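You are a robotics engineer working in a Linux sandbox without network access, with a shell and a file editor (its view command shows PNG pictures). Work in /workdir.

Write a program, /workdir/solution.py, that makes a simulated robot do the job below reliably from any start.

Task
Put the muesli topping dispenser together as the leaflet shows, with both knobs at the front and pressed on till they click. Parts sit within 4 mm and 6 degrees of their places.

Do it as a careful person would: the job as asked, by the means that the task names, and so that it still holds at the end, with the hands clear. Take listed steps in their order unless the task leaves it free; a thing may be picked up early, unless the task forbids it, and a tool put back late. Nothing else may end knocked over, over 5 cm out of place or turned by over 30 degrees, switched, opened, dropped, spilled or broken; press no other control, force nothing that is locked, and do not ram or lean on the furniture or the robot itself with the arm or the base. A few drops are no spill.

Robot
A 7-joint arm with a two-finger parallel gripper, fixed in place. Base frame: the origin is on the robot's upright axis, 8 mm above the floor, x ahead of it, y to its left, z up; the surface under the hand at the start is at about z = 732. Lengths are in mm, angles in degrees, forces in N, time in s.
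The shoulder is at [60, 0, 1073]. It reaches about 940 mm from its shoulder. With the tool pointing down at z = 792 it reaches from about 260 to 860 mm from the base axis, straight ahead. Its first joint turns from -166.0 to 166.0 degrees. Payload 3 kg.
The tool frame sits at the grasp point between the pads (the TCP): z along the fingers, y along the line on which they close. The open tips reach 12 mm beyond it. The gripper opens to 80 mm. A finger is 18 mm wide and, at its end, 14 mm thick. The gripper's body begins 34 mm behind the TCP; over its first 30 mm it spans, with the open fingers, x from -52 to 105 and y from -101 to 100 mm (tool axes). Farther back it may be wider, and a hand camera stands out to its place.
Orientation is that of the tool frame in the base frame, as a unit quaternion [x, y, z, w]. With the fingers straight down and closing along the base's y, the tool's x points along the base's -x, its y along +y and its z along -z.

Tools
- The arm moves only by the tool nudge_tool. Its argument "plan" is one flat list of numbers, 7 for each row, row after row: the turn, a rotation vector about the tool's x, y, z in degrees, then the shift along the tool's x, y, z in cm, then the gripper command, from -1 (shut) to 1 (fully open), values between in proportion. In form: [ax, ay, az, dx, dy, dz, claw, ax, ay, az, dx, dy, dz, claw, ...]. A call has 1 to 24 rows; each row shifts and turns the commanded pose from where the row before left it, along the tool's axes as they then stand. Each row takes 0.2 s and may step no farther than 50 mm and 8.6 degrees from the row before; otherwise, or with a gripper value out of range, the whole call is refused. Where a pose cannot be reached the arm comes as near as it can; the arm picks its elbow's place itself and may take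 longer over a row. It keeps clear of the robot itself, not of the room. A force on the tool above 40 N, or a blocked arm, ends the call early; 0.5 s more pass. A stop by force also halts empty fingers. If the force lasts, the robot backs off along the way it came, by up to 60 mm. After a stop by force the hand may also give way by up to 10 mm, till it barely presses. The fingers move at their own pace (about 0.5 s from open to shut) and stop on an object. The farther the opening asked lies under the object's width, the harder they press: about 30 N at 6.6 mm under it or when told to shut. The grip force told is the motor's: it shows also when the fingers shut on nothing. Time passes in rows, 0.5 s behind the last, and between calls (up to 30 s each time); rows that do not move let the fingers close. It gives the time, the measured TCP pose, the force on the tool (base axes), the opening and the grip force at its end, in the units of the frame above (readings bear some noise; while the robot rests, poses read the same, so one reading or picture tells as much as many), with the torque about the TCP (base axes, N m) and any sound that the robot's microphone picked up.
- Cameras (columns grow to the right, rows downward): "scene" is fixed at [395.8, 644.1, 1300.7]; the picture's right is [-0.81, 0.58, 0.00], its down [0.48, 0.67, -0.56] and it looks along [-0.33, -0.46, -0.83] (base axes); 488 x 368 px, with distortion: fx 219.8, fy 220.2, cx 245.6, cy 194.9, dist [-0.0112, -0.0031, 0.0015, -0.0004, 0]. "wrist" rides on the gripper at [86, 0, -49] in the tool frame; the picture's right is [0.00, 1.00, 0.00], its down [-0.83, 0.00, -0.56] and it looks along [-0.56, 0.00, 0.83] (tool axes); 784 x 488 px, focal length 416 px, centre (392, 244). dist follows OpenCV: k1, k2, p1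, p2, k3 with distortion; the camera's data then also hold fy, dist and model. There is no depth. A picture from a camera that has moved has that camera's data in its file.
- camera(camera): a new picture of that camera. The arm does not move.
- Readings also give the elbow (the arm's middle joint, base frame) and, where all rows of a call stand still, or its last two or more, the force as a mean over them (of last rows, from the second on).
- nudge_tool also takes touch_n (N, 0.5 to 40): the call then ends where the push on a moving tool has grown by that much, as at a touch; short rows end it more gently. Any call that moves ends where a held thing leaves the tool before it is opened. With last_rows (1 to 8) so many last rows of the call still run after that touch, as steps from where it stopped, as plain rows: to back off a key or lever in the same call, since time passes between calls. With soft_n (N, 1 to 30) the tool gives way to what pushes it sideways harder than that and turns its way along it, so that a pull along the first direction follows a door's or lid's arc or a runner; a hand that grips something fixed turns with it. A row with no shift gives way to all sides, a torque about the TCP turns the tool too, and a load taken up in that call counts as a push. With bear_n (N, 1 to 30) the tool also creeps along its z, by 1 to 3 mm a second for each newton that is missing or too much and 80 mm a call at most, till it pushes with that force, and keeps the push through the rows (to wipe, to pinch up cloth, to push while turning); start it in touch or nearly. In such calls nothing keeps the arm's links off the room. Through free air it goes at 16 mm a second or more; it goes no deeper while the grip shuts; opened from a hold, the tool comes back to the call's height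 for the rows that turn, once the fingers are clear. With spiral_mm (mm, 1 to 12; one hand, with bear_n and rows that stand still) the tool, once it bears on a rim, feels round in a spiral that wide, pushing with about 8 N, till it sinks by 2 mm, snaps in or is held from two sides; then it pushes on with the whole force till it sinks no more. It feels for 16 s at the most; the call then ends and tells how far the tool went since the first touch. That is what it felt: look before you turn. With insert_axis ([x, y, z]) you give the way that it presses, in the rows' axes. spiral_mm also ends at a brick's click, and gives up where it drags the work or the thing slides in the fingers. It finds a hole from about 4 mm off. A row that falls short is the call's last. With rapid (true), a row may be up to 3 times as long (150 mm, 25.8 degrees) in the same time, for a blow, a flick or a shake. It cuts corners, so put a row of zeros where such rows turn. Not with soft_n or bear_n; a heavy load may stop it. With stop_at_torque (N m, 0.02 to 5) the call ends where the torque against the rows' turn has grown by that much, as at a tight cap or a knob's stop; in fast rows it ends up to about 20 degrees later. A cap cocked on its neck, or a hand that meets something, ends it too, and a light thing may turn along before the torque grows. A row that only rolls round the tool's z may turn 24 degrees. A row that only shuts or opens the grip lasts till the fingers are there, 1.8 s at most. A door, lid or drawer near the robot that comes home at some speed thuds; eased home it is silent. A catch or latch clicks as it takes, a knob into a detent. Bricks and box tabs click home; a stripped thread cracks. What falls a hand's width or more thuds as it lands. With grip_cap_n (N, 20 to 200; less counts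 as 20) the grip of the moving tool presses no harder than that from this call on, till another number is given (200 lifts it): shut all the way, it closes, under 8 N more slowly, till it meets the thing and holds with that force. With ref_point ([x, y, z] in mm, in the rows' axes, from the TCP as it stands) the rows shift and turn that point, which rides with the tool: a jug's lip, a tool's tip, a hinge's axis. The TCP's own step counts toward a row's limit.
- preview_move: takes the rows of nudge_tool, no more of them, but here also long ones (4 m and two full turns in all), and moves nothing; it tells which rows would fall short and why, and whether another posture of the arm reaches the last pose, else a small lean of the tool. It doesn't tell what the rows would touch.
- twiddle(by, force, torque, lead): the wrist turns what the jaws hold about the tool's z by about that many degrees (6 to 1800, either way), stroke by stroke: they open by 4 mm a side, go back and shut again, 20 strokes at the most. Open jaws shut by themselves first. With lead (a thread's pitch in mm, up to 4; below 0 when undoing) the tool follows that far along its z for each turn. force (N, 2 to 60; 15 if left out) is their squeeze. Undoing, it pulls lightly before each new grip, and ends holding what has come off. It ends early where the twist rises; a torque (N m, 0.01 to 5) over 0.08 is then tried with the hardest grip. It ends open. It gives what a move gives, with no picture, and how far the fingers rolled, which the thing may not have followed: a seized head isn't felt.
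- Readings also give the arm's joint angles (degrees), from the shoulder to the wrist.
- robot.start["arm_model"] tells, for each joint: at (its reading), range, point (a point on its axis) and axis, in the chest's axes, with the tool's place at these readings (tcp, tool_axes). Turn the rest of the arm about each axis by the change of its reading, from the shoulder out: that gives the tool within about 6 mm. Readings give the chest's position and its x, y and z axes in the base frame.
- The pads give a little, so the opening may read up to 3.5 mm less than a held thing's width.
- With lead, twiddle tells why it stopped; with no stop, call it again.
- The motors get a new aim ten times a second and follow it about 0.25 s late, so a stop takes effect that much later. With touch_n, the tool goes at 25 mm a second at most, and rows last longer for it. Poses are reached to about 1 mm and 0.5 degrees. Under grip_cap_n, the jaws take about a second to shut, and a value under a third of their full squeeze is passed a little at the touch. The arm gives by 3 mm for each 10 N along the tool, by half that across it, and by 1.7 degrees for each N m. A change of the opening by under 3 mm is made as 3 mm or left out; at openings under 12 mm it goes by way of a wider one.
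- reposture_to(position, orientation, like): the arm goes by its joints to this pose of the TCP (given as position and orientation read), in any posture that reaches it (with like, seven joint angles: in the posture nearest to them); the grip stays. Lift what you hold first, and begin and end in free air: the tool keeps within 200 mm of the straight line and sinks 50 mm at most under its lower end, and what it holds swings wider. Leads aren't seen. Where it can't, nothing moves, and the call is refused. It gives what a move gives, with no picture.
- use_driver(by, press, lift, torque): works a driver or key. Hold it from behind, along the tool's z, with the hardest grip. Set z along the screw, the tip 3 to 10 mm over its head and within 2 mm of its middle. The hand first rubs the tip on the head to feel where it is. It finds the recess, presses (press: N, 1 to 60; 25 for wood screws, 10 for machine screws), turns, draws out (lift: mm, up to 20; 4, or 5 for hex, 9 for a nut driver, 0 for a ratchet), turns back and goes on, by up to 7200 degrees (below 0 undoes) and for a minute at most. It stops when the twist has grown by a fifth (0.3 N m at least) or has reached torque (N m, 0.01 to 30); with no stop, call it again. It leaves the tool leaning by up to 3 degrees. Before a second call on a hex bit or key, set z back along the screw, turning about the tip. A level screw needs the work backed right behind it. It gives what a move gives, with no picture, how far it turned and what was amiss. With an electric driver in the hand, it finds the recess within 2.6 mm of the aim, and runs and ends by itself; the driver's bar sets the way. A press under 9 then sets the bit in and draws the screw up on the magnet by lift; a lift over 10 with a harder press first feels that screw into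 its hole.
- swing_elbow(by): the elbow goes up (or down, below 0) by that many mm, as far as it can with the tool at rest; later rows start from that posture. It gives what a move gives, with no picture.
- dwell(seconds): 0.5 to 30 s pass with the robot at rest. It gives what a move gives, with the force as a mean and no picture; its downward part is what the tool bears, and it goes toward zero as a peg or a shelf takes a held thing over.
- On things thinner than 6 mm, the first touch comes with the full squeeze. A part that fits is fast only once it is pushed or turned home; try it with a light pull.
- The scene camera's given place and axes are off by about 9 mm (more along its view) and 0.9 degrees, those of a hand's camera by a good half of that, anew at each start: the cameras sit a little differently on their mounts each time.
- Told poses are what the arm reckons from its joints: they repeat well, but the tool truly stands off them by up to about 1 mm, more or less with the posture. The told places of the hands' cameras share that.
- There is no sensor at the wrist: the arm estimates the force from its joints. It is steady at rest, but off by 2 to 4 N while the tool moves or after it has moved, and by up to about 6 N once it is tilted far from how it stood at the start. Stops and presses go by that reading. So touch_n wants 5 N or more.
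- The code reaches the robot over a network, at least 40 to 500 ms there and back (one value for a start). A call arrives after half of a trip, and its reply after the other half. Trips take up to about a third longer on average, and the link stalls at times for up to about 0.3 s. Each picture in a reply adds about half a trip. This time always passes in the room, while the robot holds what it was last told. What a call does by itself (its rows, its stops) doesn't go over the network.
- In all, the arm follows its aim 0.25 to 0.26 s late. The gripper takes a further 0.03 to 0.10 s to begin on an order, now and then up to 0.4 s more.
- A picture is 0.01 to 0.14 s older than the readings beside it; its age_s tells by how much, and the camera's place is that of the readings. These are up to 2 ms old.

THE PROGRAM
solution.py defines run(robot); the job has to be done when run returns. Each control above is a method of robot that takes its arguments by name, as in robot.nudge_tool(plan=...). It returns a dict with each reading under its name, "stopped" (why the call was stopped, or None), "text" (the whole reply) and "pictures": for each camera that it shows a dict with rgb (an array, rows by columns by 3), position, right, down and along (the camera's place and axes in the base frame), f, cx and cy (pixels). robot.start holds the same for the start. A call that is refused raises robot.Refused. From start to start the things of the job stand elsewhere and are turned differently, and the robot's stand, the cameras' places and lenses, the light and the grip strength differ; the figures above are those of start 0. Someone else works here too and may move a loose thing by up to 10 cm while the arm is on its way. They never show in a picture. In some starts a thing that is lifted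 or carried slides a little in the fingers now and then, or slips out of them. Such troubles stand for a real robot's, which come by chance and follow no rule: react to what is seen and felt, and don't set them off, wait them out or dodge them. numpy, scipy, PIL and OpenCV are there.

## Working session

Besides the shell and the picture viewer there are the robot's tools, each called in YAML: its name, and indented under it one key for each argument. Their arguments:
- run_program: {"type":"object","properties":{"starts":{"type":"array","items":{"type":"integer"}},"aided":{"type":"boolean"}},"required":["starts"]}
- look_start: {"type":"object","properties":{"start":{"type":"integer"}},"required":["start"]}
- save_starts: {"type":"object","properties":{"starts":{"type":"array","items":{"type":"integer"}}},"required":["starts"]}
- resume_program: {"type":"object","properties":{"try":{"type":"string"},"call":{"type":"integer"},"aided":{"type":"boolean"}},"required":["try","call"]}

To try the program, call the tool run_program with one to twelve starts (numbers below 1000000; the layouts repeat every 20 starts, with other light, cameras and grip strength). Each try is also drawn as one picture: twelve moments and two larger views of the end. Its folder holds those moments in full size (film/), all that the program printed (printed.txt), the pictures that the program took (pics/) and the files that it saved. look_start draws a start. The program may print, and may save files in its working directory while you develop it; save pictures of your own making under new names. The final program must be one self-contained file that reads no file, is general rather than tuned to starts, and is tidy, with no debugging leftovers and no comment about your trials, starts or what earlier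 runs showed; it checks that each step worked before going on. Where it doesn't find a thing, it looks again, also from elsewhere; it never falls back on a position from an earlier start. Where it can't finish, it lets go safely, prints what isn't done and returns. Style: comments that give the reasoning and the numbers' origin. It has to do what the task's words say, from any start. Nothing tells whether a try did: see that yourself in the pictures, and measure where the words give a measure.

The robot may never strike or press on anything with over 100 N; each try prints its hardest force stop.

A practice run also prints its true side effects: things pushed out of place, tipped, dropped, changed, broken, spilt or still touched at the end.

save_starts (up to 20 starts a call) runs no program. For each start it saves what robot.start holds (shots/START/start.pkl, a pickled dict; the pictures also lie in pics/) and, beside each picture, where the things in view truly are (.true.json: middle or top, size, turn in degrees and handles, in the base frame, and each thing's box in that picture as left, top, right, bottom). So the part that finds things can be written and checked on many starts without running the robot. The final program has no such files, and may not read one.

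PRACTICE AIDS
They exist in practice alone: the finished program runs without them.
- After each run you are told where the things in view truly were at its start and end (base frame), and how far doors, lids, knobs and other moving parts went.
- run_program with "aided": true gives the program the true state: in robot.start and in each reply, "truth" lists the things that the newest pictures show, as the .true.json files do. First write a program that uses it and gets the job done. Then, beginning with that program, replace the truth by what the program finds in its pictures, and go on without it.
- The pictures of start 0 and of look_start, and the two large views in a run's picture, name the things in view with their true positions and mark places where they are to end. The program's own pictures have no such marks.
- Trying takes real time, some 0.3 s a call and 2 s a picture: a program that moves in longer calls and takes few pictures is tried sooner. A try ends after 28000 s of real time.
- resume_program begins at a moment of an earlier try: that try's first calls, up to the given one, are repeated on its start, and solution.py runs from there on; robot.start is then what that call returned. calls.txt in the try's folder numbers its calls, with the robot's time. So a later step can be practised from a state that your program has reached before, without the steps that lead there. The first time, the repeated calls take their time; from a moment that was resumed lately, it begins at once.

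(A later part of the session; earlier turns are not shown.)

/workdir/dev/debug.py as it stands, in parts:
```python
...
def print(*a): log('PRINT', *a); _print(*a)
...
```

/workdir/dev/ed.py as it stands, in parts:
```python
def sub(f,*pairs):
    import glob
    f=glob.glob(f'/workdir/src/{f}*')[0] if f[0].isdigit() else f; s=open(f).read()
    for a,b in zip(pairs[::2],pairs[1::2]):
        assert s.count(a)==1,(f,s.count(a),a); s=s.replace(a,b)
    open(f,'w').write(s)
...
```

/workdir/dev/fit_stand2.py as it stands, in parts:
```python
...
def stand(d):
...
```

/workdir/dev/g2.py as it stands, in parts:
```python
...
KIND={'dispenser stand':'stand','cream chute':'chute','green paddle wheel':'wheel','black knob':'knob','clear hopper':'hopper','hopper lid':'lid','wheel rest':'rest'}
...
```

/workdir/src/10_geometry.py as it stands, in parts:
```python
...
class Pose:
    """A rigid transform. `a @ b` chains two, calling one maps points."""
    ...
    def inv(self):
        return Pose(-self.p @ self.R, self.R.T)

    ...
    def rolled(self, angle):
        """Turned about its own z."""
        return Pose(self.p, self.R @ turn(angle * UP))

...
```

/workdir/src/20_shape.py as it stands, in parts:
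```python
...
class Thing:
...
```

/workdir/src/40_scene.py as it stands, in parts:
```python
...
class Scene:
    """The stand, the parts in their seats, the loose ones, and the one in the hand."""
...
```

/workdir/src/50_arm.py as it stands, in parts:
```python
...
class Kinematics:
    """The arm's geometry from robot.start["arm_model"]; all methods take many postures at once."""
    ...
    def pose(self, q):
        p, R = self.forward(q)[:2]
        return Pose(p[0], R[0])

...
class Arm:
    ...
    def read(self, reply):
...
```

```bash
cd /workdir && cat src/60_job.py; cat dev/debug.py; cat dev/ed.py; cat build.sh
```

```text
# ---------------------------------------------------------------- the job

TOLD_TABLE = 732  # only the level of the first search; the stand's pictures give the true height
TOUCH = 9  # N; the force reading is off by up to 6 N
# How far a part travels from its first possible contact until it is home.
ENTRY = {"chute": SPOUT, "wheel": 72 - AXLE_HEIGHT + 17.5, "knob": KNOB_BORE, "hopper": COLLAR, "lid": PLUG}
# Forces on a knob in N, (along the shaft, down). The loose stand slides at 12 N or more, and
# bearing down adds about half of that force to its hold. The sum stays under the arm's 40 N.
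PRESSES = ((9, 3), (12, 7), (15, 11), (18, 16), (20, 20), (23, 24), (25, 25), (28, 22), (31, 17))


class Job:
    def __init__(self, robot):
        self.robot, self.arm = robot, Arm(robot)
        self.mount = TOLD_MOUNT
        self.scene = self.planner = None
        self.grasp = None  # of the held part
        self.stand_lost = True

    # ------------------------------------------------------------ looking

    def picture(self):
        self.arm.wait()  # at rest, so that the tool's pose as read holds for the picture
        return self.robot.camera(camera="wrist")["pictures"]["wrist"]

    def look(self):
        """A new view, in which the held part is measured and the loose ones are checked."""
        view = View(self.picture(), self.arm.pose, self.mount, fingers(self.arm.width))
        if self.scene:
            if self.scene.held:
                self.measure_held(view)
            self.scene.check_loose(view)
        return view

    def feel_held(self):
        """Raises if the fingers have closed on air, 3.5 mm being the pads' give."""
        held = self.scene.held
        if held and self.arm.width < self.grasp.width - 4.5:
            self.scene.held = None
            self.scene.doubts.append(self.arm.pose(held.middle))
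            raise Setback(f"the {held.kind} has slipped out")

    def measure_held(self, view):
        """The pads fix all but a slide along their faces and a turn about their closing line."""
        self.feel_held()
        held, others = self.scene.held, self.scene.solids()
        part = held.at(view.tool @ held.pose)
        roll = {"wheel": 3, "lid": 1}.get(held.kind, 0.3)
        steady = fit(part, [view], others, (0.4, 0.4, 0.4), (0.3, 0.6, roll), frame=view.tool)[0]
        slid = fit(part, [view], others, (3, 0.3, 3), (0.3, 5, 2 * roll), frame=view.tool)[0]
        has_slid = support(slid, [view], others)[0] > support(steady, [view], others)[0] + 0.07
        part = slid if has_slid else steady
        held.pose = view.tool.inv() @ part.pose
        view.blockers += part.solid.placed(Pose(), grow=1.5)

    def look_from(self, eye, target):
        """A view from there or, where the arm can't go, from nearer to the robot."""
        towards_robot = self.arm.kin.shoulder + 450 * unit((eye - self.arm.kin.shoulder) * (1, 1, 0)) - eye
        for share in (0, 0.25, 0.5, 0.75, 1):
            goal = viewpoint(eye + share * towards_robot, target + share * towards_robot * (0.5, 0.5, 0))
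            if self.arm.kin.elbow_up(goal) is not None:
                self.travel(goal)
                return self.look()
        raise Setback("a viewpoint is out of reach")

    def calibrate_on_pads(self, pictures):
        """The camera sits up to a centimetre off its told place; the open fingers in its view tell by how much."""
        views, nothing = [View(p, Pose(), TOLD_MOUNT, Boxes()) for p in pictures], Boxes()
        tries = [fit(Thing("pads", Pose(p), 1), views, nothing, (3, 3, 3))[0]
                 for p in itertools.product((-7, 0, 7), repeat=3)]
        pads = max(tries, key=lambda t: np.prod(support(t, views, nothing)))
        pads = fit(pads, views, nothing, (0.5, 0.5, 0.5), (0.5, 0.5, 0.5))[0]
        self.mount = TOLD_MOUNT.moved(-pads.pose.p)

    def find_stand(self):
        """Sweeps the table until a picture shows the stand and a closer look bears that out."""
        arm, nothing = self.arm, Boxes()
        for bearing in (30, 55, 5, 80, -20, -50, 110, -80):
            p = arm.kin.shoulder + 420 * turn(bearing * UP) @ EX
            self.travel(Pose((*p[:2], TOLD_TABLE + 340), turn(bearing * UP) @ FINGERS_DOWN))
            if not self.scene:
                self.calibrate_on_pads([self.robot.start["pictures"]["wrist"], self.picture()])
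            view = self.look()
            plan = Plan([view], p + 180 * turn(bearing * UP) @ EX, 480, cell=3.0)
            guesses = [fit(c, [view], nothing, (4, 4, 10), (0, 0, 2), 0.03)[0] for scale in (0.95, 1.05)
                       for c in plan.candidates(Thing("stand", Pose(), scale), [TOLD_TABLE + 6], 2)]
            for stand in sorted(guesses, key=lambda t: support(t, [view], nothing))[-1:]:
                if support(stand, [view], self.load_on(stand))[0] > 0.62 and self.measure_stand(stand, view):
                    return
        raise Setback("the stand is not to be seen")

    def load_on(self, stand):
        """What would hide a stand there, if the fitted parts have come along with it."""
        if not self.scene:
            return Boxes()
        load = sum((part.solid for part in self.scene.seated.values()), Boxes())
        return load.placed(stand.pose @ self.scene.stand.pose.inv())

    def measure_stand(self, stand, far_view):
        """Three views from different sides give the stand's place, the kit's scale and the camera's tilt."""
        views = []
        for eye in ((-130, -110, 270), (0, -160, 270), (130, -110, 270)):
            eye = np.multiply(eye, 1.5 if self.scene else 1)  # later on there may be towers to clear
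            views.append(self.look_from(stand.pose(eye), stand.middle))
            stand = fit(stand, views, self.load_on(stand), (4, 4, 8), (0, 0, 1), 0.02)[0]
        views.append(far_view)
        stand, error = fit(stand, views, self.load_on(stand), (1, 1, 1), (0, 0, 0.3), 0.005, (0.1, 0.5))
        for view in views:
            view.camera = view.tool @ error @ self.mount
        if support(stand, views, self.load_on(stand))[0] < 0.68:
            return False
        if self.scene:
            self.scene.move_stand(stand.pose, self.scene.stand.pose)
        else:
            self.mount, self.scene = error @ self.mount, Scene(stand)
            self.planner = Planner(self.arm.kin, self.scene)
            for side in (RIGHT, LEFT):  # the trays flank the stand
                self.survey(stand.pose((300 * side, 0, 0)), fallen=False)
        self.stand_lost = False
        return True

    def survey(self, centre, fallen=True):
        """Looks at a place from three sides and brings the scene up to date there."""
        scene = self.scene
        centre = np.array([*centre[:2], scene.table + 30])
        frame = Pose(centre).rolled(self.arm.kin.bearing(centre))
        height = max(320, scene.hulls().span(UP)[1] - centre[2] + self.hang() + 90)
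        views = [self.look_from(frame((x, y, height)), centre) for x, y in ((-180, -110), (-100, 0), (-180, 110))]
        scene.check_seats(views[::2] + views[1:2])
        for thing in list(scene.loose):
            if np.linalg.norm((thing.middle - centre)[:2]) < 150 and scene.follow(thing, views) is False:
                scene.lose(thing)
        scene.search(views, centre, fallen)
        scene.doubts = [p for p in scene.doubts if np.linalg.norm((p - centre)[:2]) > 100 and any(map(scene.missing, KIT))]

    def hunt(self, kind):
        """Surveys the whole table, patch by patch, until a part of that kind turns up."""
        lacking = self.scene.missing(kind)
        for y, x in itertools.product((0, -220, 170), (0, 280, -280, 520, -520)):
            self.survey(self.scene.stand.pose((x, y, 0)))
            if self.scene.missing(kind) < lacking:
                return True
        return False

    def check_seats(self, views):
        """Raises unless everything is still as the scene has it."""
        self.stand_lost = not self.scene.check_seats(views)
        if self.stand_lost or self.scene.doubts:
            raise Setback("something is not where it was")

    # ------------------------------------------------------------ moving

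    def hang(self):
        """How far the held part or the leaning hand may reach below the TCP."""
        held = self.scene and self.scene.held
        return max(40, held.hull.span(UP)[1] + 5) if held else 40

    def travel(self, goal):
        """To a pose in free air, over all things on the way, changing posture where the goal needs it."""
        arm = self.arm
        if is_level(arm.aim) != is_level(goal):
            gate, posture = self.planner.gate()
            perch = self.scene.stand.pose @ Pose((120, -100, 300), turn(90 * UP) @ FINGERS_DOWN)
            self.travel(perch if is_level(goal) else gate)
            if is_level(goal):
                arm.reposture(gate, posture)
            else:
                arm.reposture(perch, arm.kin.elbow_up(perch))
        if not is_level(goal):
            stopped = arm.move(*arm.arc(goal, self.safe_height(goal)))
            if stopped:
                raise Setback(stopped)
        arm.settle(goal, step=25)

    def safe_height(self, goal):
        """30 mm over all that stands within 190 mm of the way: 130 for the hand and 60 for the thing."""
        if not self.scene:
            return min(goal.p[2], self.arm.aim.p[2])
        way = np.array([pose.p[:2] for pose in self.arm.arc(goal, 0)])
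        near = [t for t in self.scene.things() if np.linalg.norm(way - t.middle[:2], axis=1).min() < 190]
        return max([self.scene.table + 90] + [t.hull.span(UP)[1] for t in near]) + self.hang() + 30

    def feel_to(self, goal, overshoot=0.0):
        """A guarded straight move whose last 3 mm are slow. Returns by how much it fell short."""
        arm = self.arm
        way = unit(goal.p - arm.aim.p)
        slow = [goal.moved(d * way) for d in np.arange(-3, overshoot + 0.5)]
        arm.move(*slow, step=5, rest=3, touch_n=TOUCH)
        self.feel_held()
        return float((goal.p - arm.pose.p) @ way)

    def let_go(self, way, distance):
        """Opens just enough, and withdraws. Returns the part where it was left."""
        arm, part = self.arm, self.scene.held
        part.pose, self.scene.held = arm.pose @ part.pose, None
        arm.move(arm.pose)  # takes the load off, or the arm would spring on as the fingers open
        arm.grip(self.grasp.opening)
        arm.move(arm.aim.moved(10 * way), arm.aim.moved(distance * way), step=12, rest=3)
        return part

    # ------------------------------------------------------------ handling

    def pick(self, part, grasp):
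        arm, scene = self.arm, self.scene
        goal = part.pose @ grasp.pose
        way = way_out(goal)
        clear = part.hull.span(UP)[1] + 6 - fingers(grasp.opening).placed(goal).span(UP)[0]
        self.travel(goal.moved((clear + 55) * way))
        arm.grip(grasp.opening)
        views = []
        for near in (False, True):  # the second look comes as late as can be: someone may move the part
            if near:
                arm.settle((part.pose @ grasp.pose).moved(clear * way), step=15)
            views.append(self.look())
            if not scene.follow(part, views):
                scene.lose(part)
            if scene.doubts:
                raise Setback("something has been moved")
        if self.feel_to(part.pose @ grasp.pose) < 2.5:
            arm.grip(0)
            if -4 < arm.width - grasp.width < 2.5:
                return self.lift(part, grasp)
            arm.grip(grasp.opening)
        scene.lose(part)
        raise Setback(f"the fingers have missed the {part.kind}")

    def lift(self, part, grasp):
        arm = self.arm
        # Closing has centred the part and turned its sides flat to the pads.
        p = (arm.pose.inv() @ part.pose).p * (1, 0, 1)
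        self.scene.forget(part)
        self.scene.held, self.grasp = part.at(Pose(p, grasp.pose.R.T)), grasp
        stopped = arm.move(arm.aim.moved(30 * way_out(arm.aim)), step=8)
        if stopped:
            raise Setback(stopped)

    def set_down(self):
        """Puts the held part aside, and finds it again as it has come to rest."""
        self.arm.wait()
        self.look()
        goal = self.planner.parking(self.scene.held, self.grasp.opening)
        if goal is None:
            self.scene.doubts.append(self.arm.pose.p)
            raise Setback("no room to set a part down")
        self.travel(goal.moved(30 * UP))
        self.feel_to(goal)
        self.scene.doubts.append(self.let_go(UP, 60).middle)

    def aim_at(self, step):
        tool = self.planner.tool_at(self.scene.seat(step), self.scene.held, self.grasp.opening)
        if tool is None:
            raise Setback(f"the {step[0]} can't be fitted as it is held")
        return tool

    def install(self, step):
        """Brings the held part to its seat, measures both there, and fits it."""
        arm, scene = self.arm, self.scene
        kind, bay = step
        right, back, _ = scene.stand.pose.R.T
        way, entry = -back if kind == "knob" else UP, ENTRY[kind] * scene.stand.scale
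        goal = self.aim_at(step)
        # From right over the seat the part hides it, so the first look is from one side.
        aside = -bay * BAY_X * right - 30 * back if is_level(goal) else 25 * UP - 30 * unit(goal.R[:, 0] * (1, 1, 0))
        self.travel(goal.moved((entry + 18) * way + aside))
        views = [self.look()]
        self.check_seats(views)
        across = np.cross(way, right)
        for offset in (0 * right, 1.5 * across, -1.5 * across, 1.5 * right, -1.5 * right):
            arm.settle(self.aim_at(step).moved((entry + 14) * way), step=15)
            self.check_seats(views + [self.look()])
            goal = self.aim_at(step).moved(offset)
            arm.settle(goal.moved((entry + 5) * way), step=8)
            if self.press_knob(goal, step) if kind == "knob" else self.feel_to(goal, overshoot=1) < 2.5:
                break
            arm.move(goal.moved((entry + 14) * way), step=8)
            views = []
        else:
            raise Setback(f"the {kind} doesn't go in")
        scene.seated[step] = self.let_go(-back if is_level(goal) else UP, 65)
        scene.seated[step].pose = scene.seat(step)
        self.check_seats([self.look()])

    def press_knob(self, goal, step):
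        """Slides the knob on and presses until it clicks, rocking it so that friction in the bore takes no share."""
        arm, scene = self.arm, self.scene
        back, scale = scene.stand.pose.R[:, 1], scene.stand.scale
        # The push first takes the wheel through its end play, up to the chute's back wall.
        centring = (scene.seat(("wheel", step[1])).p - scene.bearer(step).pose.p) @ back
        home = goal.moved((centring + 2.4 * scale) * back)
        idle, arm.sounds = arm.force, []
        if self.feel_to(home) > 7:
            return False
        axis, give, angle = (goal @ scene.held.pose).p, arm.aim.p - goal.p, 7

        def rocked(degrees):
            return Pose(axis + give, turn(degrees * back)) @ Pose(-axis) @ goal

        for push, down in np.repeat(PRESSES, 2, axis=0):
            if arm.clicked() or (arm.pose.p - home.p) @ back > 12:
                break
            lack = push * back - down * UP + (arm.force - idle)
            # The arm gives by 0.3 mm a newton along the tool and by half that across it.
            give = give + np.clip(0.3 * lack @ back, -1.5, 1.5) * back + np.clip(0.15 * lack[2], -1, 1) * UP
            angle = -angle
            if arm.move(rocked(angle), swing=3, rest=2):
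                break
        give = arm.pose.p - goal.p
        arm.move(rocked(angle), rocked(0), step=3, swing=3, rest=3)
        self.feel_held()
        if not arm.clicked():
            return False
        # A light pull, which also frees the paddles from the wall.
        arm.move(goal.moved(((arm.pose.p - goal.p) @ back - 2.4 * scale) * back), step=1, rest=3)
        return True

    # ------------------------------------------------------------ the whole

    def fetch(self, step):
        """Picks up a part for this step, or one that has to be set down anew before that can be done."""
        scene, planner, seat = self.scene, self.planner, self.scene.seat(step)
        # The lowest first, since a wheel that stands free on its stub is easily knocked over; then the nearest.
        parts = sorted((t for t in scene.loose if t.kind == step[0]),
                       key=lambda t: t.pose.p[2] + 0.02 * np.linalg.norm(t.middle - self.arm.kin.shoulder))
        for part in parts:
            grasp = planner.grasp(part, seat)
            if grasp:
                return self.pick(part, grasp)
        for part in itertools.chain(planner.blockers(parts, seat), parts, planner.blockers(parts, None)):
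            grasp = planner.grasp(part)
            if grasp:
                self.pick(part, grasp)
                return self.set_down()
        scene.lose(parts[0])
        raise Setback(f"there is no way to take the {step[0]}")

    def inspect(self):
        """A last look at the whole from two sides, which also takes the hand clear of it."""
        stand = self.scene.stand
        self.check_seats([self.look_from(stand.pose((x, -250, 370)), stand.point(0, 0, 130)) for x in (70, -70)])

    def open_steps(self):
        return [step for step in STEPS if not self.scene or step not in self.scene.seated]

    def advance(self):
        """Does the one thing that is due. False when there is nothing more to do."""
        scene, steps = self.scene, self.open_steps()
        if self.stand_lost:
            self.find_stand()
        elif scene.doubts:
            self.survey(scene.doubts[0])
        elif not steps:
            self.inspect()
            return False
        elif scene.held:
            due = scene.held.kind == steps[0][0]
            if due and self.planner.tool_at(scene.seat(steps[0]), scene.held, self.grasp.opening):
                self.install(steps[0])
            else:
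                self.set_down()
        elif any(t.kind == steps[0][0] for t in scene.loose):
            self.fetch(steps[0])
        else:
            return self.hunt(steps[0][0])
        return True

    def work(self):
        setbacks = 0
        for _ in range(120):
            try:
                if self.scene:
                    self.feel_held()
                if not self.advance():
                    break
            except (Setback, self.robot.Refused) as reason:
                print(f"Looking again: {reason}.")
                setbacks += 1
                if setbacks > 25:
                    break
                self.arm.wait(1.0)


def run(robot):
    job = Job(robot)
    job.work()
    left = [f"the {'left' if bay == LEFT else 'right'} {kind}" for kind, bay in job.open_steps()]
    print(f"Not fitted: {', '.join(left)}." if left else "The dispenser is assembled and both knobs have clicked.")


# ================= development harness (never part of the final file)
import json, traceback
np.set_printoptions(suppress=True, precision=1, linewidth=220)
_LOG = []
_J = [None]
_KIND = {'dispenser stand': 'stand', 'cream chute': 'chute', 'green paddle wheel': 'wheel', 'black knob': 'knob', 'clear hopper': 'hopper', 'hopper lid': 'lid', 'wheel rest': 'rest'}
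def log(*a):
    with open('log.txt', 'a') as f: f.write('%3d ' % _R.n + ' '.join(('%.2f' % x) if isinstance(x, float) else str(x) for x in a) + '\n')
class _Rob:
    n = 0; truth = []; meta = []
    def __getattr__(self, k):
        v = getattr(self.r, k)
        if k in ('start', 'Refused'): return v
        def f(**kw):
            try: o = v(**kw)
            except self.r.Refused as e: log('REFUSED', k, str(e)[:150]); raise
            self.n += 1
            if k == 'camera':
                self.truth = o.get('truth') or []; self.meta.append(dict(n=self.n, truth=self.truth, p=_J[0].arm.pose.p.tolist(), R=_J[0].arm.pose.R.tolist(), width=_J[0].arm.width))
            if o.get('stopped'): log('STOP', k, o['stopped'], np.array(o['wrist_force']))
            if o.get('heard'): log('HEARD', o['heard'])
            if k == 'nudge_tool' and getattr(_J[0], 'pressing', None) is not None:
                S = _J[0].scene.stand.pose; log('   press', S.inv()(o['position']), (np.array(o['wrist_force']) - _J[0].pressing) @ S.R, o['width'])
            return o
        return f
_R = _Rob()
def _err(t):
    c = [t.middle - x['centre'] for x in _R.truth if _KIND.get(x['name']) == t.kind]
    return min(c, key=np.linalg.norm) if c else ''
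def _loc(t):
    sc = _J[0].scene
    return '%s@%s t%.0f y%.0f' % (t.kind, sc.stand.pose.inv()(t.middle) if t is not sc.stand else t.middle, angle_between(t.pose.R[:, 2], UP), heading(t.pose.R[:, 0]))
def _wrap(cls, name, pre=None, post=None):
    f = getattr(cls, name)
    def g(self, *a, **k):
        x = pre(self, *a, **k) if pre else None
        r = f(self, *a, **k)
        if post: post(self, r, x, *a, **k)
        return r
    setattr(cls, name, g)
def _follow(self, r, before, t, views):
    if r is None: return
    s = support(t, views[-1:], self.solids(but=t))
    log('    follow', r, _loc(t), '%.2f/%d' % s, 'moved %.1f' % np.linalg.norm(t.middle - before), 'err', _err(t))
_wrap(Scene, 'follow', lambda s, t, v: t.middle, _follow)
_wrap(Scene, 'lose', lambda s, t: log('LOSE', _loc(t), 'err', _err(t)))
_wrap(Scene, 'add', lambda s, t: log('  found', _loc(t), '%.2f/%d' % support(t, s._views, s.solids()), 'err', _err(t)))
_wrap(Scene, 'search', lambda s, v, *a: setattr(s, '_views', v), lambda s, *a: log('  missing', {k: s.missing(k) for k in KIT if s.missing(k)}, 'bare', len(s.bare)))
def _held(self, r, x, view):
    h = self.scene.held; t = h.at(view.tool @ h.pose); b = view.blockers; view.blockers = Boxes(b.rows[:6]); s = support(t, [view], self.scene.solids()); view.blockers = b
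    d = h.pose @ self.grasp.pose
    log('    held', h.kind, d.p, rotvec_of(d.R), '%.2f/%d' % s, 'w', self.arm.width, 'err', _err(t))
_wrap(Job, 'measure_held', None, _held)
def _look(self, view, x):
    m = _R.meta[-1]; m['mount'] = [self.mount.p.tolist(), self.mount.R.tolist()]; sc = self.scene
    if sc: m['things'] = [[t.kind, t.pose.p.tolist(), t.pose.R.tolist(), t.scale] for t in sc.things() + ([sc.held.at(view.tool @ sc.held.pose)] if sc.held else [])]; m['held'] = bool(sc.held)
_wrap(Job, 'look', None, _look)
_wrap(Job, 'pick', lambda s, t, g: log('PICK', _loc(t), 'cost %.1f' % g.cost, g.pose.p, 'tilt %.0f' % angle_between((t.pose @ g.pose).R[:, 2], -UP), 'wy %.0f' % s.arm.kin.wrist_yaw(t.pose @ g.pose)))
_wrap(Job, 'install', lambda s, st: log('INSTALL', st))
_wrap(Job, 'set_down', lambda s, *a: log('SETDOWN'))
_wrap(Job, 'survey', lambda s, c, **k: log('SURVEY', s.scene.stand.pose.inv()(c)))
_wrap(Job, 'feel_to', lambda s, *a, **k: s.arm.force, lambda s, r, f, g, **k: log('  feel short', r, s.arm.pose.p - g.p, 'F', s.arm.force - f))
_wrap(Job, 'measure_stand', None, lambda s, r, *a: log('STAND', r, s.scene and _loc(s.scene.stand), s.scene and '%.3f' % s.scene.stand.scale, s.mount.p - TOLD_MOUNT.p))
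_wrap(Job, 'press_knob', lambda s, *a: setattr(s, 'pressing', s.arm.force), lambda s, *a: setattr(s, 'pressing', None))
_wrap(Arm, 'reposture', None, lambda s, *a: log('  reposture', s.joints))
_run, _print = run, print
def print(*a): log('PRINT', *a); _print(*a)
def run(robot):
    _R.r = robot
    _wrap(Job, '__init__', lambda s, r: _J.__setitem__(0, s))
    try: _run(_R)
    except Exception: log(traceback.format_exc()); _print(traceback.format_exc()[-600:])
    json.dump(_R.meta, open('meta.json', 'w'))
def sub(f,*pairs):
    import glob
    f=glob.glob(f'/workdir/src/{f}*')[0] if f[0].isdigit() else f; s=open(f).read()
    for a,b in zip(pairs[::2],pairs[1::2]):
        assert s.count(a)==1,(f,s.count(a),a); s=s.replace(a,b)
    open(f,'w').write(s)
def method(f,name,new):
    """replace the def `name` (up to the next def/class/comment at the same or lower indent)"""
    import glob,re
    f=glob.glob(f'/workdir/src/{f}*')[0]; L=open(f).read().split('\n')
    I=[i for i,l in enumerate(L) if re.match(rf'\s*def {name}\(',l)]; assert len(I)==1,(name,I); i=I[0]; ind=len(L[i])-len(L[i].lstrip()); j=i+1
    while j<len(L) and (not L[j].strip() or len(L[j])-len(L[j].lstrip())>ind): j+=1
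    while not L[j-1].strip(): j-=1
    new=new.strip('\n').split('\n') if new.strip() else []
    open(f,'w').write('\n'.join(L[:i]+new+L[j+(0 if new else 1):]))
#!/bin/bash
cd /workdir; cat src/*.py "$@" > solution.py; python3 -m py_compile solution.py && wc -l solution.py
```

```bash
cd /workdir && ls . runs runs/017* dev && cat dev/show.py dev/g2.py && tail -32 runs/017*/log.txt
```

```text
.:
__pycache__
build.sh
dev
pics
runs
shots
solution.py
src
start0

dev:
cal0.json
cal21.json
cal23.json
cal26.json
cal30.json
cal33.json
cal34.json
cal35.json
cal4.json
calb21.json
calb23.json
calb26.json
calb30.json
calb33.json
calb34.json
calb35.json
calb4.json
collect.py
crops.py
debug.py
ed.py
fit_f.py
fit_parts.py
fit_stand.py
fit_stand2.py
g2.py
geo.py
io_.py
kin.py
lib0.py
lib1.py
mont.py
old
run1.py
run2.py
run3.py
run4.py
show.py
t_bare.py
t_cal.py
t_design.py
t_f.py
t_lev.py
t_parts.py
t_plan.py
t_plan2.py
t_stand.py

runs:
002_start0
003_start0
004_start0
005_start0
005_start1
005_start4
006_start0
007_start0
008_start0
008_start20
009_start20
010_start20
011_start12
011_start4
011_start5
011_start9
012_start4
013_start4
014_start4
015_start21
015_start23
015_start26
015_start30
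015_start33
015_start34
015_start35
015_start4
016_start34
017_start34

runs/017_start34:
calls.txt
film
film.png
log.txt
meta.json
pics
printed.txt
solution.py
exec(open('/workdir/dev/g2.py').read())
# show.py run n[:kind] ...
A=[a.split(':') for a in sys.argv[2:]]; L=logged(sys.argv[1],[int(a[0]) for a in A]); items=[]
for a in A:
    v,th,m=L[int(a[0])]
    if len(a)>1:
        c=th[-1] if a[1]=='held' else min([t for t in th if t.kind==a[1]],key=lambda t:np.linalg.norm(t.middle-v.tool((0,0,60))))
        items.append((v,[c],sum([t.solid for t in th if t is not c],Boxes())))
    else: items.append((v,[],Boxes()))
draw(items,'/tmp/a.png',min(3,len(items)),(520,340))
import sys,json,glob,time
from PIL import Image
for f in ('10_geometry','20_shape','30_vision'): exec(compile(open(f'/workdir/src/{f}.py').read(),f'/workdir/src/{f}.py','exec'))
np.set_printoptions(suppress=True,precision=2,linewidth=200)
RUNS=[21,23,26,30,33,34,35,4]
KIND={'dispenser stand':'stand','cream chute':'chute','green paddle wheel':'wheel','black knob':'knob','clear hopper':'hopper','hopper lid':'lid','wheel rest':'rest'}
def loadpic(f):
    d=json.load(open(f[:-4]+'.json')); d['rgb']=np.array(Image.open(f).convert('RGB')); return d
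def mkview(f,width=80,err=Pose()):
    p=loadpic(f); told=Pose(p['position'],Rotation.from_matrix(np.array([p['right'],p['down'],p['along']]).T).as_matrix())
    v=View(p,told@TOLD_MOUNT.inv(),TOLD_MOUNT@err,fingers(width)); v.rgb=p['rgb']; v.file=f; return v
def loadrun(n,cal=True):
    d=json.load(open(f'/workdir/dev/calb{n}.json')); err=Pose([d['c0'],d['c1'],d['c2']],turn([d['c3'],d['c4'],d['c5']])) if cal else Pose()
    m=json.load(open(f'/workdir/runs/015_start{n}/meta.json')); fs=sorted(glob.glob(f'/workdir/runs/015_start{n}/pics/*_wrist.png'))
    m=[dict(tag='start',width=80,truth=m[0]['truth'])]+m; out=[]
    for f,x in zip(fs,m):
        v=mkview(f,x['width'],err); v.tag=x['tag']; v.truth=x['truth']; out.append(v)
    return out,Thing('stand',Pose((d['x'],d['y'],d['z']+.5)).rolled(d['yaw']),d['s']),err
def draw(items,out,cols=3,size=(520,390),crop=True):
    """items: (view, things, others)"""
    M=Image.new('RGB',(size[0]*cols,size[1]*((len(items)+cols-1)//cols)))
    for i,(v,things,others) in enumerate(items):
        U=[np.zeros((0,2))];W=[np.zeros(0)]
        for t in things:
            w=v.visible(t,sum([o.solid for o in things if o is not t],others))
            if w.any():
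                uv,_,off,st=v.edges_near(t,w,4); U.append(uv); W.append((st*np.exp(-.5*(off/1.3)**2)).max(1))
        uv=np.vstack(U); w=np.concatenate(W)
        lo,hi=(uv.min(0)-25,uv.max(0)+25) if crop and len(uv) else (np.zeros(2),v.size); k=min(np.array(size)/(hi-lo)); c=(lo+hi)/2
        T=np.array([[k,0,size[0]/2-k*c[0]],[0,k,size[1]/2-k*c[1]]]); im=cv2.warpAffine((255*(v.rgb/255.)**.7).astype(np.uint8),T,size,flags=cv2.INTER_CUBIC)
        for p,ww in zip(uv@T[:,:2].T+T[:,2],w): cv2.circle(im,tuple(np.round(p).astype(int).tolist()),1,(0,90,255) if ww>.4 else (255,0,0),-1)
        M.paste(Image.fromarray(im),(i%cols*size[0],i//cols*size[1]))
    M.save(out)
def logged(run,ns=None):
    """views of a harness run by call number: {n: (view, things, meta)}"""
    run=glob.glob(f'/workdir/runs/{run}')[0]; m=json.load(open(run+'/meta.json')); fs=sorted(glob.glob(run+'/pics/*_wrist.png'),key=lambda f:int(f.split('/')[-1].split('_')[0]))[1:]; out={}
    assert len(fs)>=len(m),(len(fs),len(m))
    for f,x in zip(fs,m):
        if 'mount' in x and (ns is None or x['n'] in ns):
            p=loadpic(f); v=View(p,Pose(x['p'],x['R']),Pose(*x['mount']),fingers(x['width'])); v.rgb=p['rgb']; v.file=f
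            out[x['n']]=(v,[Thing(k,Pose(p,R),s) for k,p,R,s in x.get('things',[])],x)
    return out
336     follow True stand@[393.  498.4 783.7] t0 y-41 0.75/92 moved 1.1 err [ 1.  -0.6  0.7]
336     follow True knob@[ 323.8 -121.1   14.5] t1 y0 0.75/111 moved 1.3 err [ 0.1 -0.4 -0.1]
336   missing {'wheel': 1} bare 35
336 SURVEY [-280. -220.    0.]
350     follow True stand@[392.6 496.9 782.3] t0 y-42 0.82/69 moved 2.1 err 
350   missing {'wheel': 1} bare 49
350 SURVEY [ 520. -220.    0.]
365     follow True rest@[269.  -17.5  12.4] t0 y138 0.91/30 moved 1.6 err [ 1.3  0.4 -0.6]
365   missing {'wheel': 1} bare 49
365 SURVEY [-520. -220.    0.]
382   missing {'wheel': 1} bare 57
382 SURVEY [ -0. 170.   0.]
396     follow True stand@[391.2 498.4 782.8] t0 y-41 0.82/62 moved 2.1 err [-0.8 -0.6 -0.2]
396     follow True chute@[53.3  5.  92.7] t0 y-41 0.78/65 moved 0.5 err [-0.3 -0.9  0.2]
396     follow True chute@[-52.9   6.1  92.9] t0 y-41 0.68/117 moved 0.4 err [-0.7 -0.2  0.4]
396     follow True wheel@[ 53.5  -3.2 100.4] t90 y-42 0.67/91 moved 0.2 err [-0.6 -0.1 -0. ]
396   missing {'wheel': 1} bare 57
396 SURVEY [280. 170.   0.]
404     follow True rest@[269.6 -22.3  11.5] t0 y138 0.93/45 moved 2.5 err [-1.1 -0.4 -0.9]
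408     follow True lid@[327.5  75.2  20.1] t0 y47 0.78/85 moved 2.6 err [-0.5 -0.   0.7]
408     follow True lid@[216.3  77.6  20.6] t0 y48 0.75/85 moved 3.0 err [-0.6 -0.1  1.2]
408   missing {'wheel': 1} bare 57
408 SURVEY [-280.  170.    0.]
422     follow True stand@[391.4 497.4 782.5] t0 y-41 0.82/50 moved 1.1 err [-0.6 -1.6 -0.5]
422     follow True chute@[-53.    6.   93.2] t0 y-41 0.70/81 moved 0.3 err [-0.5 -1.1  0.4]
422     follow True hopper@[-269.7   44.7   62.4] t0 y70 0.82/152 moved 0.8 err [ 0.2 -0.1  0.7]
422   missing {'wheel': 1} bare 57
422 SURVEY [520. 170.   0.]
434   missing {'wheel': 1} bare 57
434 SURVEY [-520.  170.    0.]
446   missing {'wheel': 1} bare 57
446 PRINT Not fitted: the left wheel, the left knob, the right knob, the right hopper, the left hopper, the left lid, the right lid.
```

View /workdir/start0/pics/000_wrist.png

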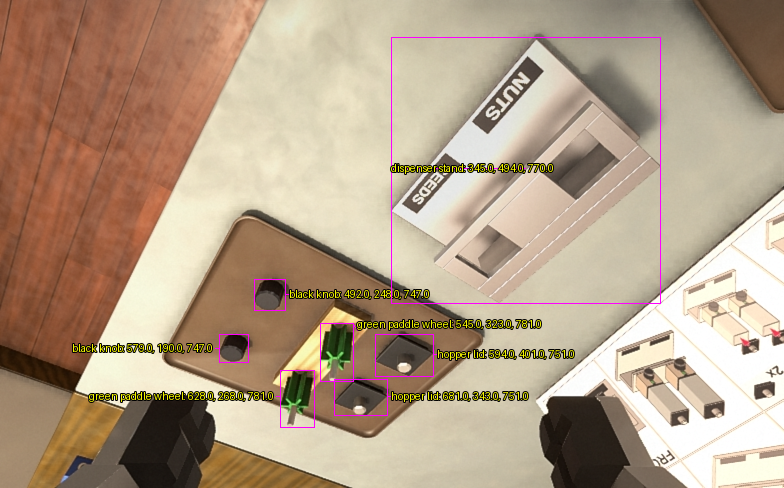

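View /workdir/runs/017_start34/film.png

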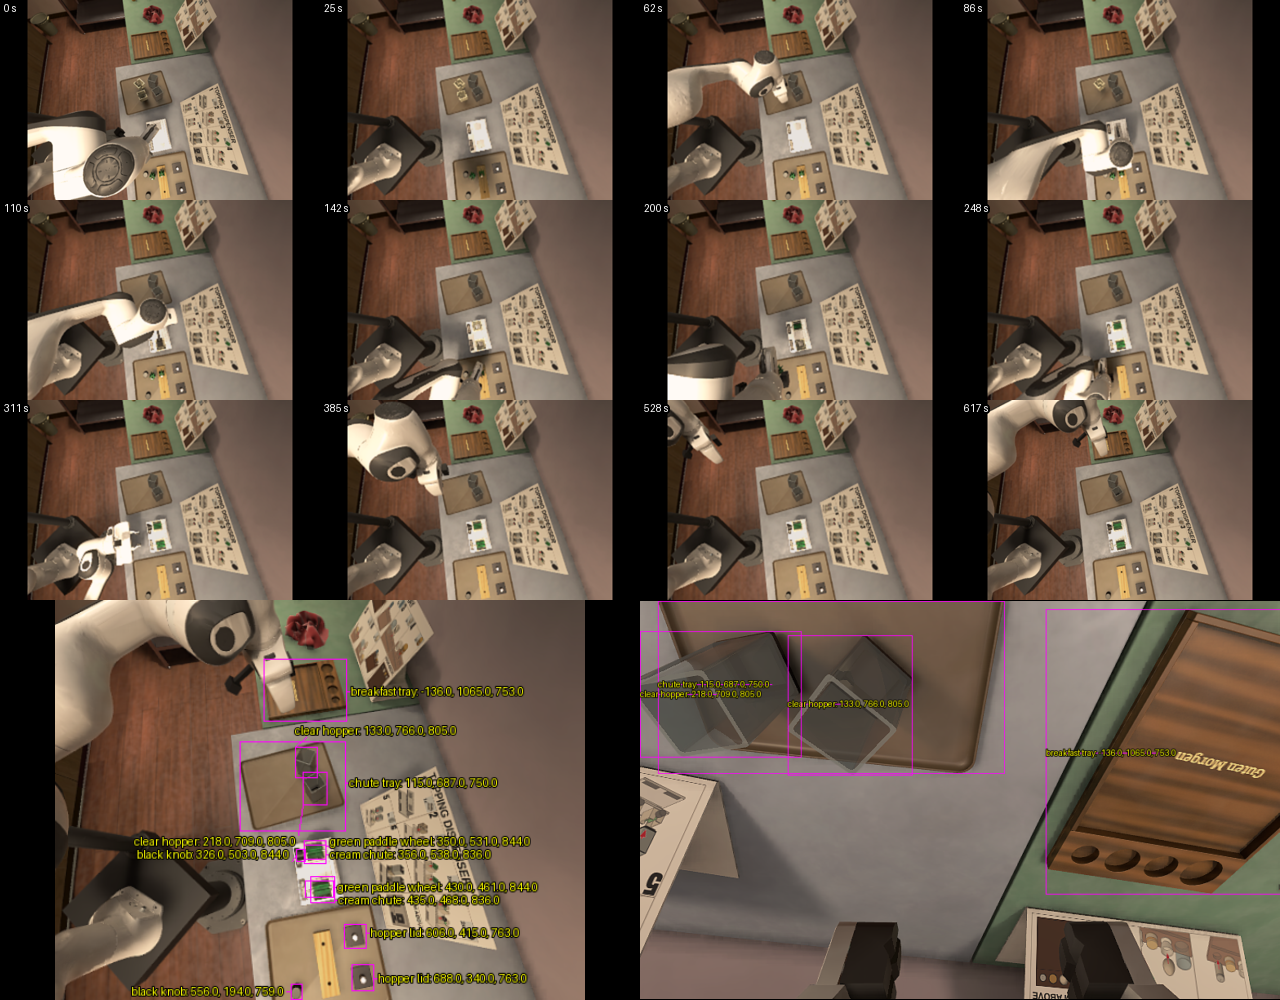

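```bash
cd /workdir && grep -n "INSTALL ('knob'" runs/017*/log.txt; awk '/INSTALL \(.knob/{f=1} f{print; n++} n>48{exit}' runs/017*/log.txt | cut -c1-150
```

```text
86:185 INSTALL ('knob', -1)
185 INSTALL ('knob', -1)
193   reposture [-41.1  84.8  65.2 156.6 153.3  68.8 -74.5]
196     held knob [-0.2  0.1  0.1] [ 0.1  0.2 -0. ] 0.62/42 w 29.40 err [ 0.6 -0.2  0.2]
196     follow True stand@[392.  498.2 783.4] t0 y-41 0.90/108 moved 0.4 err [-0.   0.2  0.4]
196     follow True chute@[53.4  5.5 92.1] t0 y-41 0.78/153 moved 0.2 err [1.  0.4 0.3]
196     follow True chute@[-52.9   5.7  92.4] t0 y-41 0.84/156 moved 0.6 err [0.7 0.1 0.6]
196     follow True wheel@[-51.5  -3.4 101.2] t91 y-41 0.55/57 moved 0.9 err [ 0.9 -1.7  1.4]
196     follow True wheel@[ 53.2  -4.1 100.7] t90 y-41 0.66/58 moved 0.8 err [-0.4 -0.7  0.8]
199     held knob [-0.2  0.   0.1] [ 0.3  0.3 -0. ] 0.63/43 w 29.40 err [ 0.8  0.  -0.1]
199     follow True stand@[392.1 498.2 783.4] t0 y-41 0.89/56 moved 0.1 err [0.1 0.2 0.4]
199     follow True chute@[53.3  5.1 92.3] t0 y-41 0.74/107 moved 0.5 err [0.7 0.2 0.3]
199     follow True chute@[-52.8   5.3  92.5] t0 y-41 0.86/136 moved 0.5 err [ 0.6 -0.3  0.6]
199     follow True wheel@[-52.8  -2.6 100.7] t90 y-41 0.57/62 moved 1.7 err [ 0.4 -0.2  0.8]
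201    press [-53.4 -44.8 100.4] [ 0.1 -1.9  0.5] 29.40
201   feel short 1.08 [-1.1 -0.5 -0.4] F [-1.2 -1.5  0.5]
202    press [-53.4 -44.5 100.9] [ 1.5 -4.1  1. ] 29.40
203    press [-53.8 -44.4 100.4] [  2.4 -11.9   4.7] 29.40
204    press [-53.4 -44.5 100.2] [  3.  -10.4   6.2] 29.40
205    press [-53.8 -44.4 100.4] [  2.  -10.4   5.3] 29.40
206    press [-53.5 -44.3 100. ] [  5.3 -16.2   8.8] 29.40
207    press [-54.  -44.3 100.1] [  3.4 -13.4   7.4] 29.40
208    press [-54.1 -43.8  99.7] [  4.1 -15.6  11.5] 29.40
209    press [-54.6 -43.6  99.7] [  3.8 -18.3  14.8] 29.40
210    press [-54.1 -43.6  99.4] [  4.5 -18.2  15.2] 29.40
211    press [-54.5 -43.7  99.7] [  4.5 -19.   16.7] 29.40
212    press [-54.1 -43.6  99.3] [  4.9 -20.9  20.1] 29.40
213 HEARD snap
213    press [-54.2 -42.5  98.9] [  5.4 -20.7  18.5] 29.40
214    press [-54.  -42.9  99.4] [1.6 0.3 3.6] 29.40
215    press [-52.9 -45.6 100.2] [0.5 0.5 0.2] 29.40
220     follow True stand@[392.6 498.3 783.1] t0 y-41 0.87/139 moved 0.6 err [ 0.6 -0.7  0.1]
220     follow True chute@[53.5  5.3 92.2] t0 y-41 0.78/143 moved 0.3 err [ 1.3 -1.   0. ]
220     follow True chute@[-52.8   6.2  92.5] t0 y-41 0.85/124 moved 1.0 err [ 1.  -0.2  0.3]
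220     follow False wheel@[-52.8  -2.6 100.7] t90 y-41 0.33/35 moved 0.0 err [1.1 0.2 0.5]
220 LOSE wheel@[-52.8  -2.6 100.7] t90 y-41 err [1.1 0.2 0.5]
220     follow True wheel@[ 52.4  -4.3 101.4] t90 y-42 0.56/44 moved 1.1 err [-0.9 -0.5  1.2]
220 LOSE knob@[-52.8 -39.8 100.7] t90 y-41 err [0.6 0.1 0.5]
220 PRINT Looking again: something is not where it was.
221 SURVEY [-52.8  -2.6 100.7]
230   reposture [ 41.6  -7.2   2.3 131.2   0.3  55.8  -5.2]
242     follow True stand@[392.1 498.4 783.2] t0 y-41 0.85/162 moved 0.5 err [ 0.1 -0.6  0.2]
242     follow True chute@[53.3  4.9 92.4] t0 y-41 0.82/157 moved 0.5 err [ 0.5 -1.   0.3]
242     follow True chute@[-52.9   5.9  92.3] t0 y-41 0.69/188 moved 0.4 err [ 0.2 -0.3  0.2]
242     follow True wheel@[ 53.6  -3.2 100.2] t90 y-41 0.75/101 moved 2.0 err [ 0.4 -0.2  0.1]
242   found knob@[-52.8 -40.4 100.1] t90 y-41 0.66/319 err [-0.2 -0.3  0. ]
242   missing {'wheel': 1} bare 12
242 SURVEY [0. 0. 0.]
254     follow True stand@[392.5 498.4 783.2] t0 y-41 0.87/149 moved 0.4 err [ 0.5 -0.6  0.2]
254     follow True chute@[53.2  4.7 92.6] t0 y-42 0.77/162 moved 0.3 err [ 0.6 -1.1  0.6]
```

```bash
cd /workdir && cat dev/t_plan.py; cat dev/t_bare.py; python3 -c "
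import json,glob
f=sorted(glob.glob('shots/4/pics/*.true.json')+glob.glob('shots/4/*.true.json'));print(f)
d=json.load(open(f[0]));print(json.dumps(d)[:1500])"
```

```text
exec(open('/workdir/dev/g2.py').read())
for f in ('40_scene','50_arm','55_grasp'): exec(open(f'/workdir/src/{f}.py').read())
import pickle
for n in RUNS:
    m=json.load(open(f'runs/015_start{n}/meta.json')); T=[json.loads(x) for x in {json.dumps(t) for v in m[:13] for t in v['truth']}]
    s=[t for t in T if 'stand' in t['name']][0]['size'][0]/200
    th=[Thing(KIND[t['name']],Pose((*t['centre'][:2],t['foot_top_z'][0])).rolled(t['yaw']),s) for t in T if t['name'] in KIND]
    sc=Scene([t for t in th if t.kind=='stand'][0]); sc.loose=[t for t in th if t.kind!='stand']
    kin=Kinematics(pickle.load(open(f'shots/{n%20}/start.pkl','rb'))); P=Planner(kin,sc); line=''; t0=time.time()
    for step in STEPS:
        for part in sorted((t for t in sc.loose if t.kind==step[0]),key=lambda t:t.pose.p[2]+.02*np.linalg.norm(t.middle-kin.shoulder)):
            g=P.grasp(part,sc.seat(step))
            if g: break
        line+=' %s:%s'%(step[0][0],'%.1f/%.0f'%(g.cost,kin.wrist_yaw(part.pose@g.pose)) if g else 'NONE')
        sc.forget(part); sc.seated[step]=part.at(sc.seat(step))
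    q=kin.elbow_out(P.gate()); print(n,len(th),'%.1fs'%(time.time()-t0),line,q.round() if q is not None else None)
print(kin.low,kin.high)
exec(open('/workdir/dev/g2.py').read())
rows=[]
for tag,x in (('ctray',-300),('wtray',300)):
    row=[]
    for n in (21,23,30,33,4):
        V,st,_=loadrun(n); P=Plan([v for v in V if v.tag==tag],st.pose((x,0,0)),280); c=P.plane(st.pose.p[2])[:HEADINGS].max(0)
        k=cv2.blur((c>90).astype(np.float32),(35,35)); im=np.dstack([c]*3); im[k<.08,2]=200; im[k<.03,0]=200; row.append(im)
    rows.append(np.hstack(row))
Image.fromarray(np.vstack(rows)).save('/tmp/a.png')
['shots/4/pics/000_scene.true.json', 'shots/4/pics/000_wrist.true.json']
{"time_s": 0.0, "things": [{"name": "cream chute", "centre": [155.0, 622.0, 778.0], "size": [55.0, 55.0, 71.0], "yaw": -37.0, "tilt": 0, "foot_top_z": [742.0, 813.0], "box": [218, 306, 243, 335]}, {"name": "green paddle wheel", "centre": [634.0, 276.0, 788.0], "size": [34.0, 31.0, 79.0], "yaw": -38.0, "tilt": 0, "foot_top_z": [749.0, 827.0], "box": [226, 133, 235, 150]}, {"name": "clear hopper", "centre": [207.0, 672.0, 798.0], "size": [55.0, 55.0, 112.0], "yaw": 131.0, "tilt": 0, "foot_top_z": [742.0, 854.0], "box": [181, 296, 216, 333]}, {"name": "hopper lid", "centre": [690.0, 355.0, 757.0], "size": [55.0, 55.0, 29.0], "yaw": -38.0, "tilt": 0, "foot_top_z": [742.0, 772.0], "box": [198, 144, 213, 156]}, {"name": "cream chute", "centre": [253.0, 587.0, 778.0], "size": [55.0, 55.0, 71.0], "yaw": 128.0, "tilt": 0, "foot_top_z": [742.0, 813.0], "box": [205, 263, 233, 294]}, {"name": "green paddle wheel", "centre": [715.0, 213.0, 788.0], "size": [34.0, 31.0, 79.0], "yaw": -38.0, "tilt": 0, "foot_top_z": [749.0, 827.0], "box": [227, 114, 236, 131]}, {"name": "clear hopper", "centre": [326.0, 647.0, 798.0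], "size": [55.0, 55.0, 112.0], "yaw": -37.0, "tilt": 0, "foot_top_z": [742.0, 854.0], "box": [166, 252, 199, 286]}, {"name": "hopper lid", "centre": [778.0, 286.0, 757.0], "size": [55.0, 55.0, 29.0], "yaw": -38.0, "tilt": 0, "foot_top_z": [742.0, 772.0], "box": [200, 124, 215, 135]}, {"name": "black knob", "centre": [571.0, 203.0, 753.0], "size": [29.0, 29.0, 22.0], "yaw": 142.0,
```

```bash
cd /workdir && cat > dev/lay.py <<'E'
exec(open('/workdir/dev/g2.py').read())
for f in ('40_scene','50_arm','55_grasp'): exec(compile(open(f'/workdir/src/{f}.py').read(),f'/workdir/src/{f}.py','exec'))
import pickle
def truths(n):
    T=[]
    for f in sorted(glob.glob(f'/workdir/shots/{n}/pics/*.true.json')):
        for t in json.load(open(f))['things']:
            if 'centre' in t and not any(t['centre']==u['centre'] for u in T): T.append(t)
    return T
def layout(n):
    T=truths(n); s=[t for t in T if 'dispenser stand' in t['name']][0]['size'][0]/200
    th=[Thing(KIND[t['name']],Pose((*t['centre'][:2],t['foot_top_z'][0])).rolled(t['yaw']),s) for t in T if t['name'] in KIND]
    st=[t for t in th if t.kind=='stand'][0]; kin=Kinematics(pickle.load(open(f'/workdir/shots/{n}/start.pkl','rb')))
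    if st.pose.R[:,1]@(st.pose.p-kin.shoulder)<0: st.pose=st.pose.rolled(180)
    sc=Scene(st); sc.loose=[t for t in th if t.kind!='stand']
    return sc,kin,T
E
cat > /tmp/p.py <<'E'
exec(open('/workdir/dev/lay.py').read())
M=np.full((4*190,5*330,3),255,np.uint8)
for n in range(20):
    sc,kin,T=layout(n); im=np.full((190,330,3),255,np.uint8); I=sc.stand.pose.inv()
    for t in T:
        if 'size' not in t: continue
        P=Pose(t['centre']).rolled(t.get('yaw',0)); a,b=np.array(t['size'][:2])/2
        q=I(P([(a,b,0),(a,-b,0),(-a,-b,0),(-a,b,0)]))[:,:2]*(.25,-.25)+(165,115)
        col={'clear hopper':(255,0,0),'cream chute':(0,0,255),'green paddle wheel':(0,160,0)}.get(t['name'],(0,0,0) if t['name'] in KIND else (160,160,160))
        cv2.polylines(im,[np.round(q).astype(np.int32)],True,col,1)
    cv2.putText(im,str(n),(3,185),0,.5,(0,0,0)); im[-1]=im[:,-1]=0; M[n//5*190:n//5*190+190,n%5*330:n%5*330+330]=im
Image.fromarray(M).save('/tmp/a.png')
print({(t['name'],tuple(np.round(t['size'],-1))) for n in range(20) for t in truths(n) if t['name'] not in KIND and 'size' in t and t['size'][2]>60})
E
python3 /tmp/p.py | sed 's/np.float64//g'
```

```text
Traceback (most recent call last):
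  File "/tmp/p.py", line 4, in <module>
    sc,kin,T=layout(n); im=np.full((190,330,3),255,np.uint8); I=sc.stand.pose.inv()
             ~~~~~~^^^
  File "<string>", line 11, in layout
IndexError: list index out of range
```

View /tmp/a.png

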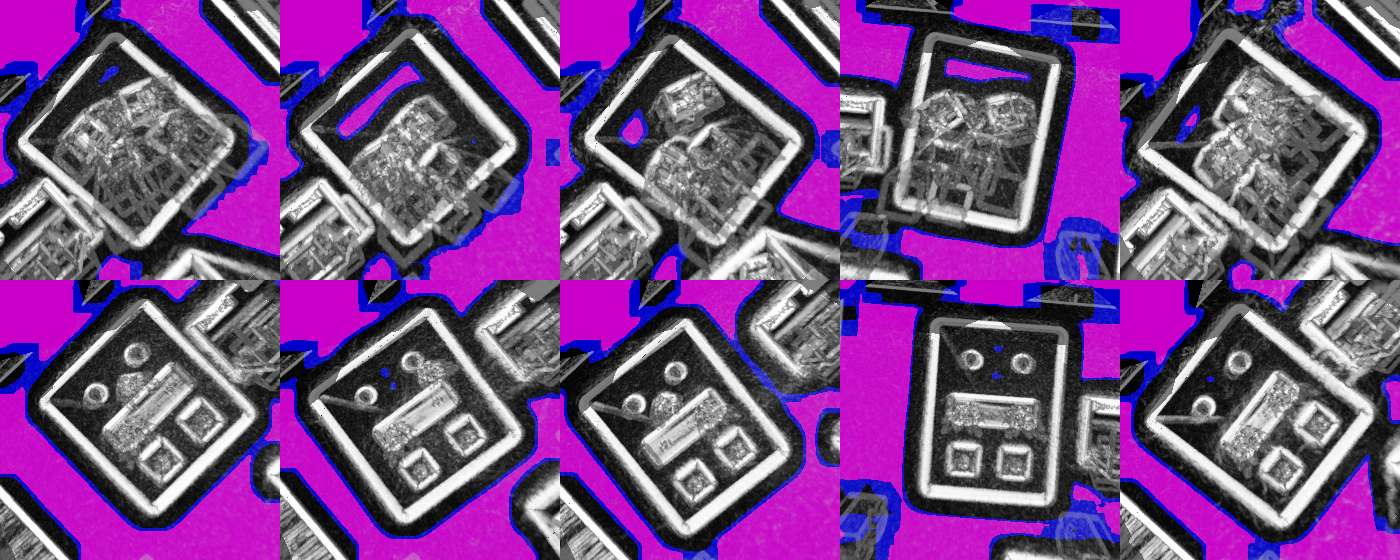

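```bash
cd /workdir && python3 - <<'E'
exec(open('dev/ed.py').read())
sub('/tmp/p.py',"    sc,kin,T=layout(n); im","    try: sc,kin,T=layout(n)\n    except IndexError: continue\n    im")
E
python3 /tmp/p.py | sed 's/np.float64//g'; ls shots shots/4
```

```text
set()
shots:
0
1
10
11
12
13
14
15
16
17
18
19
2
3
4
5
6
7
8
9

shots/4:
pics
start.pkl
```

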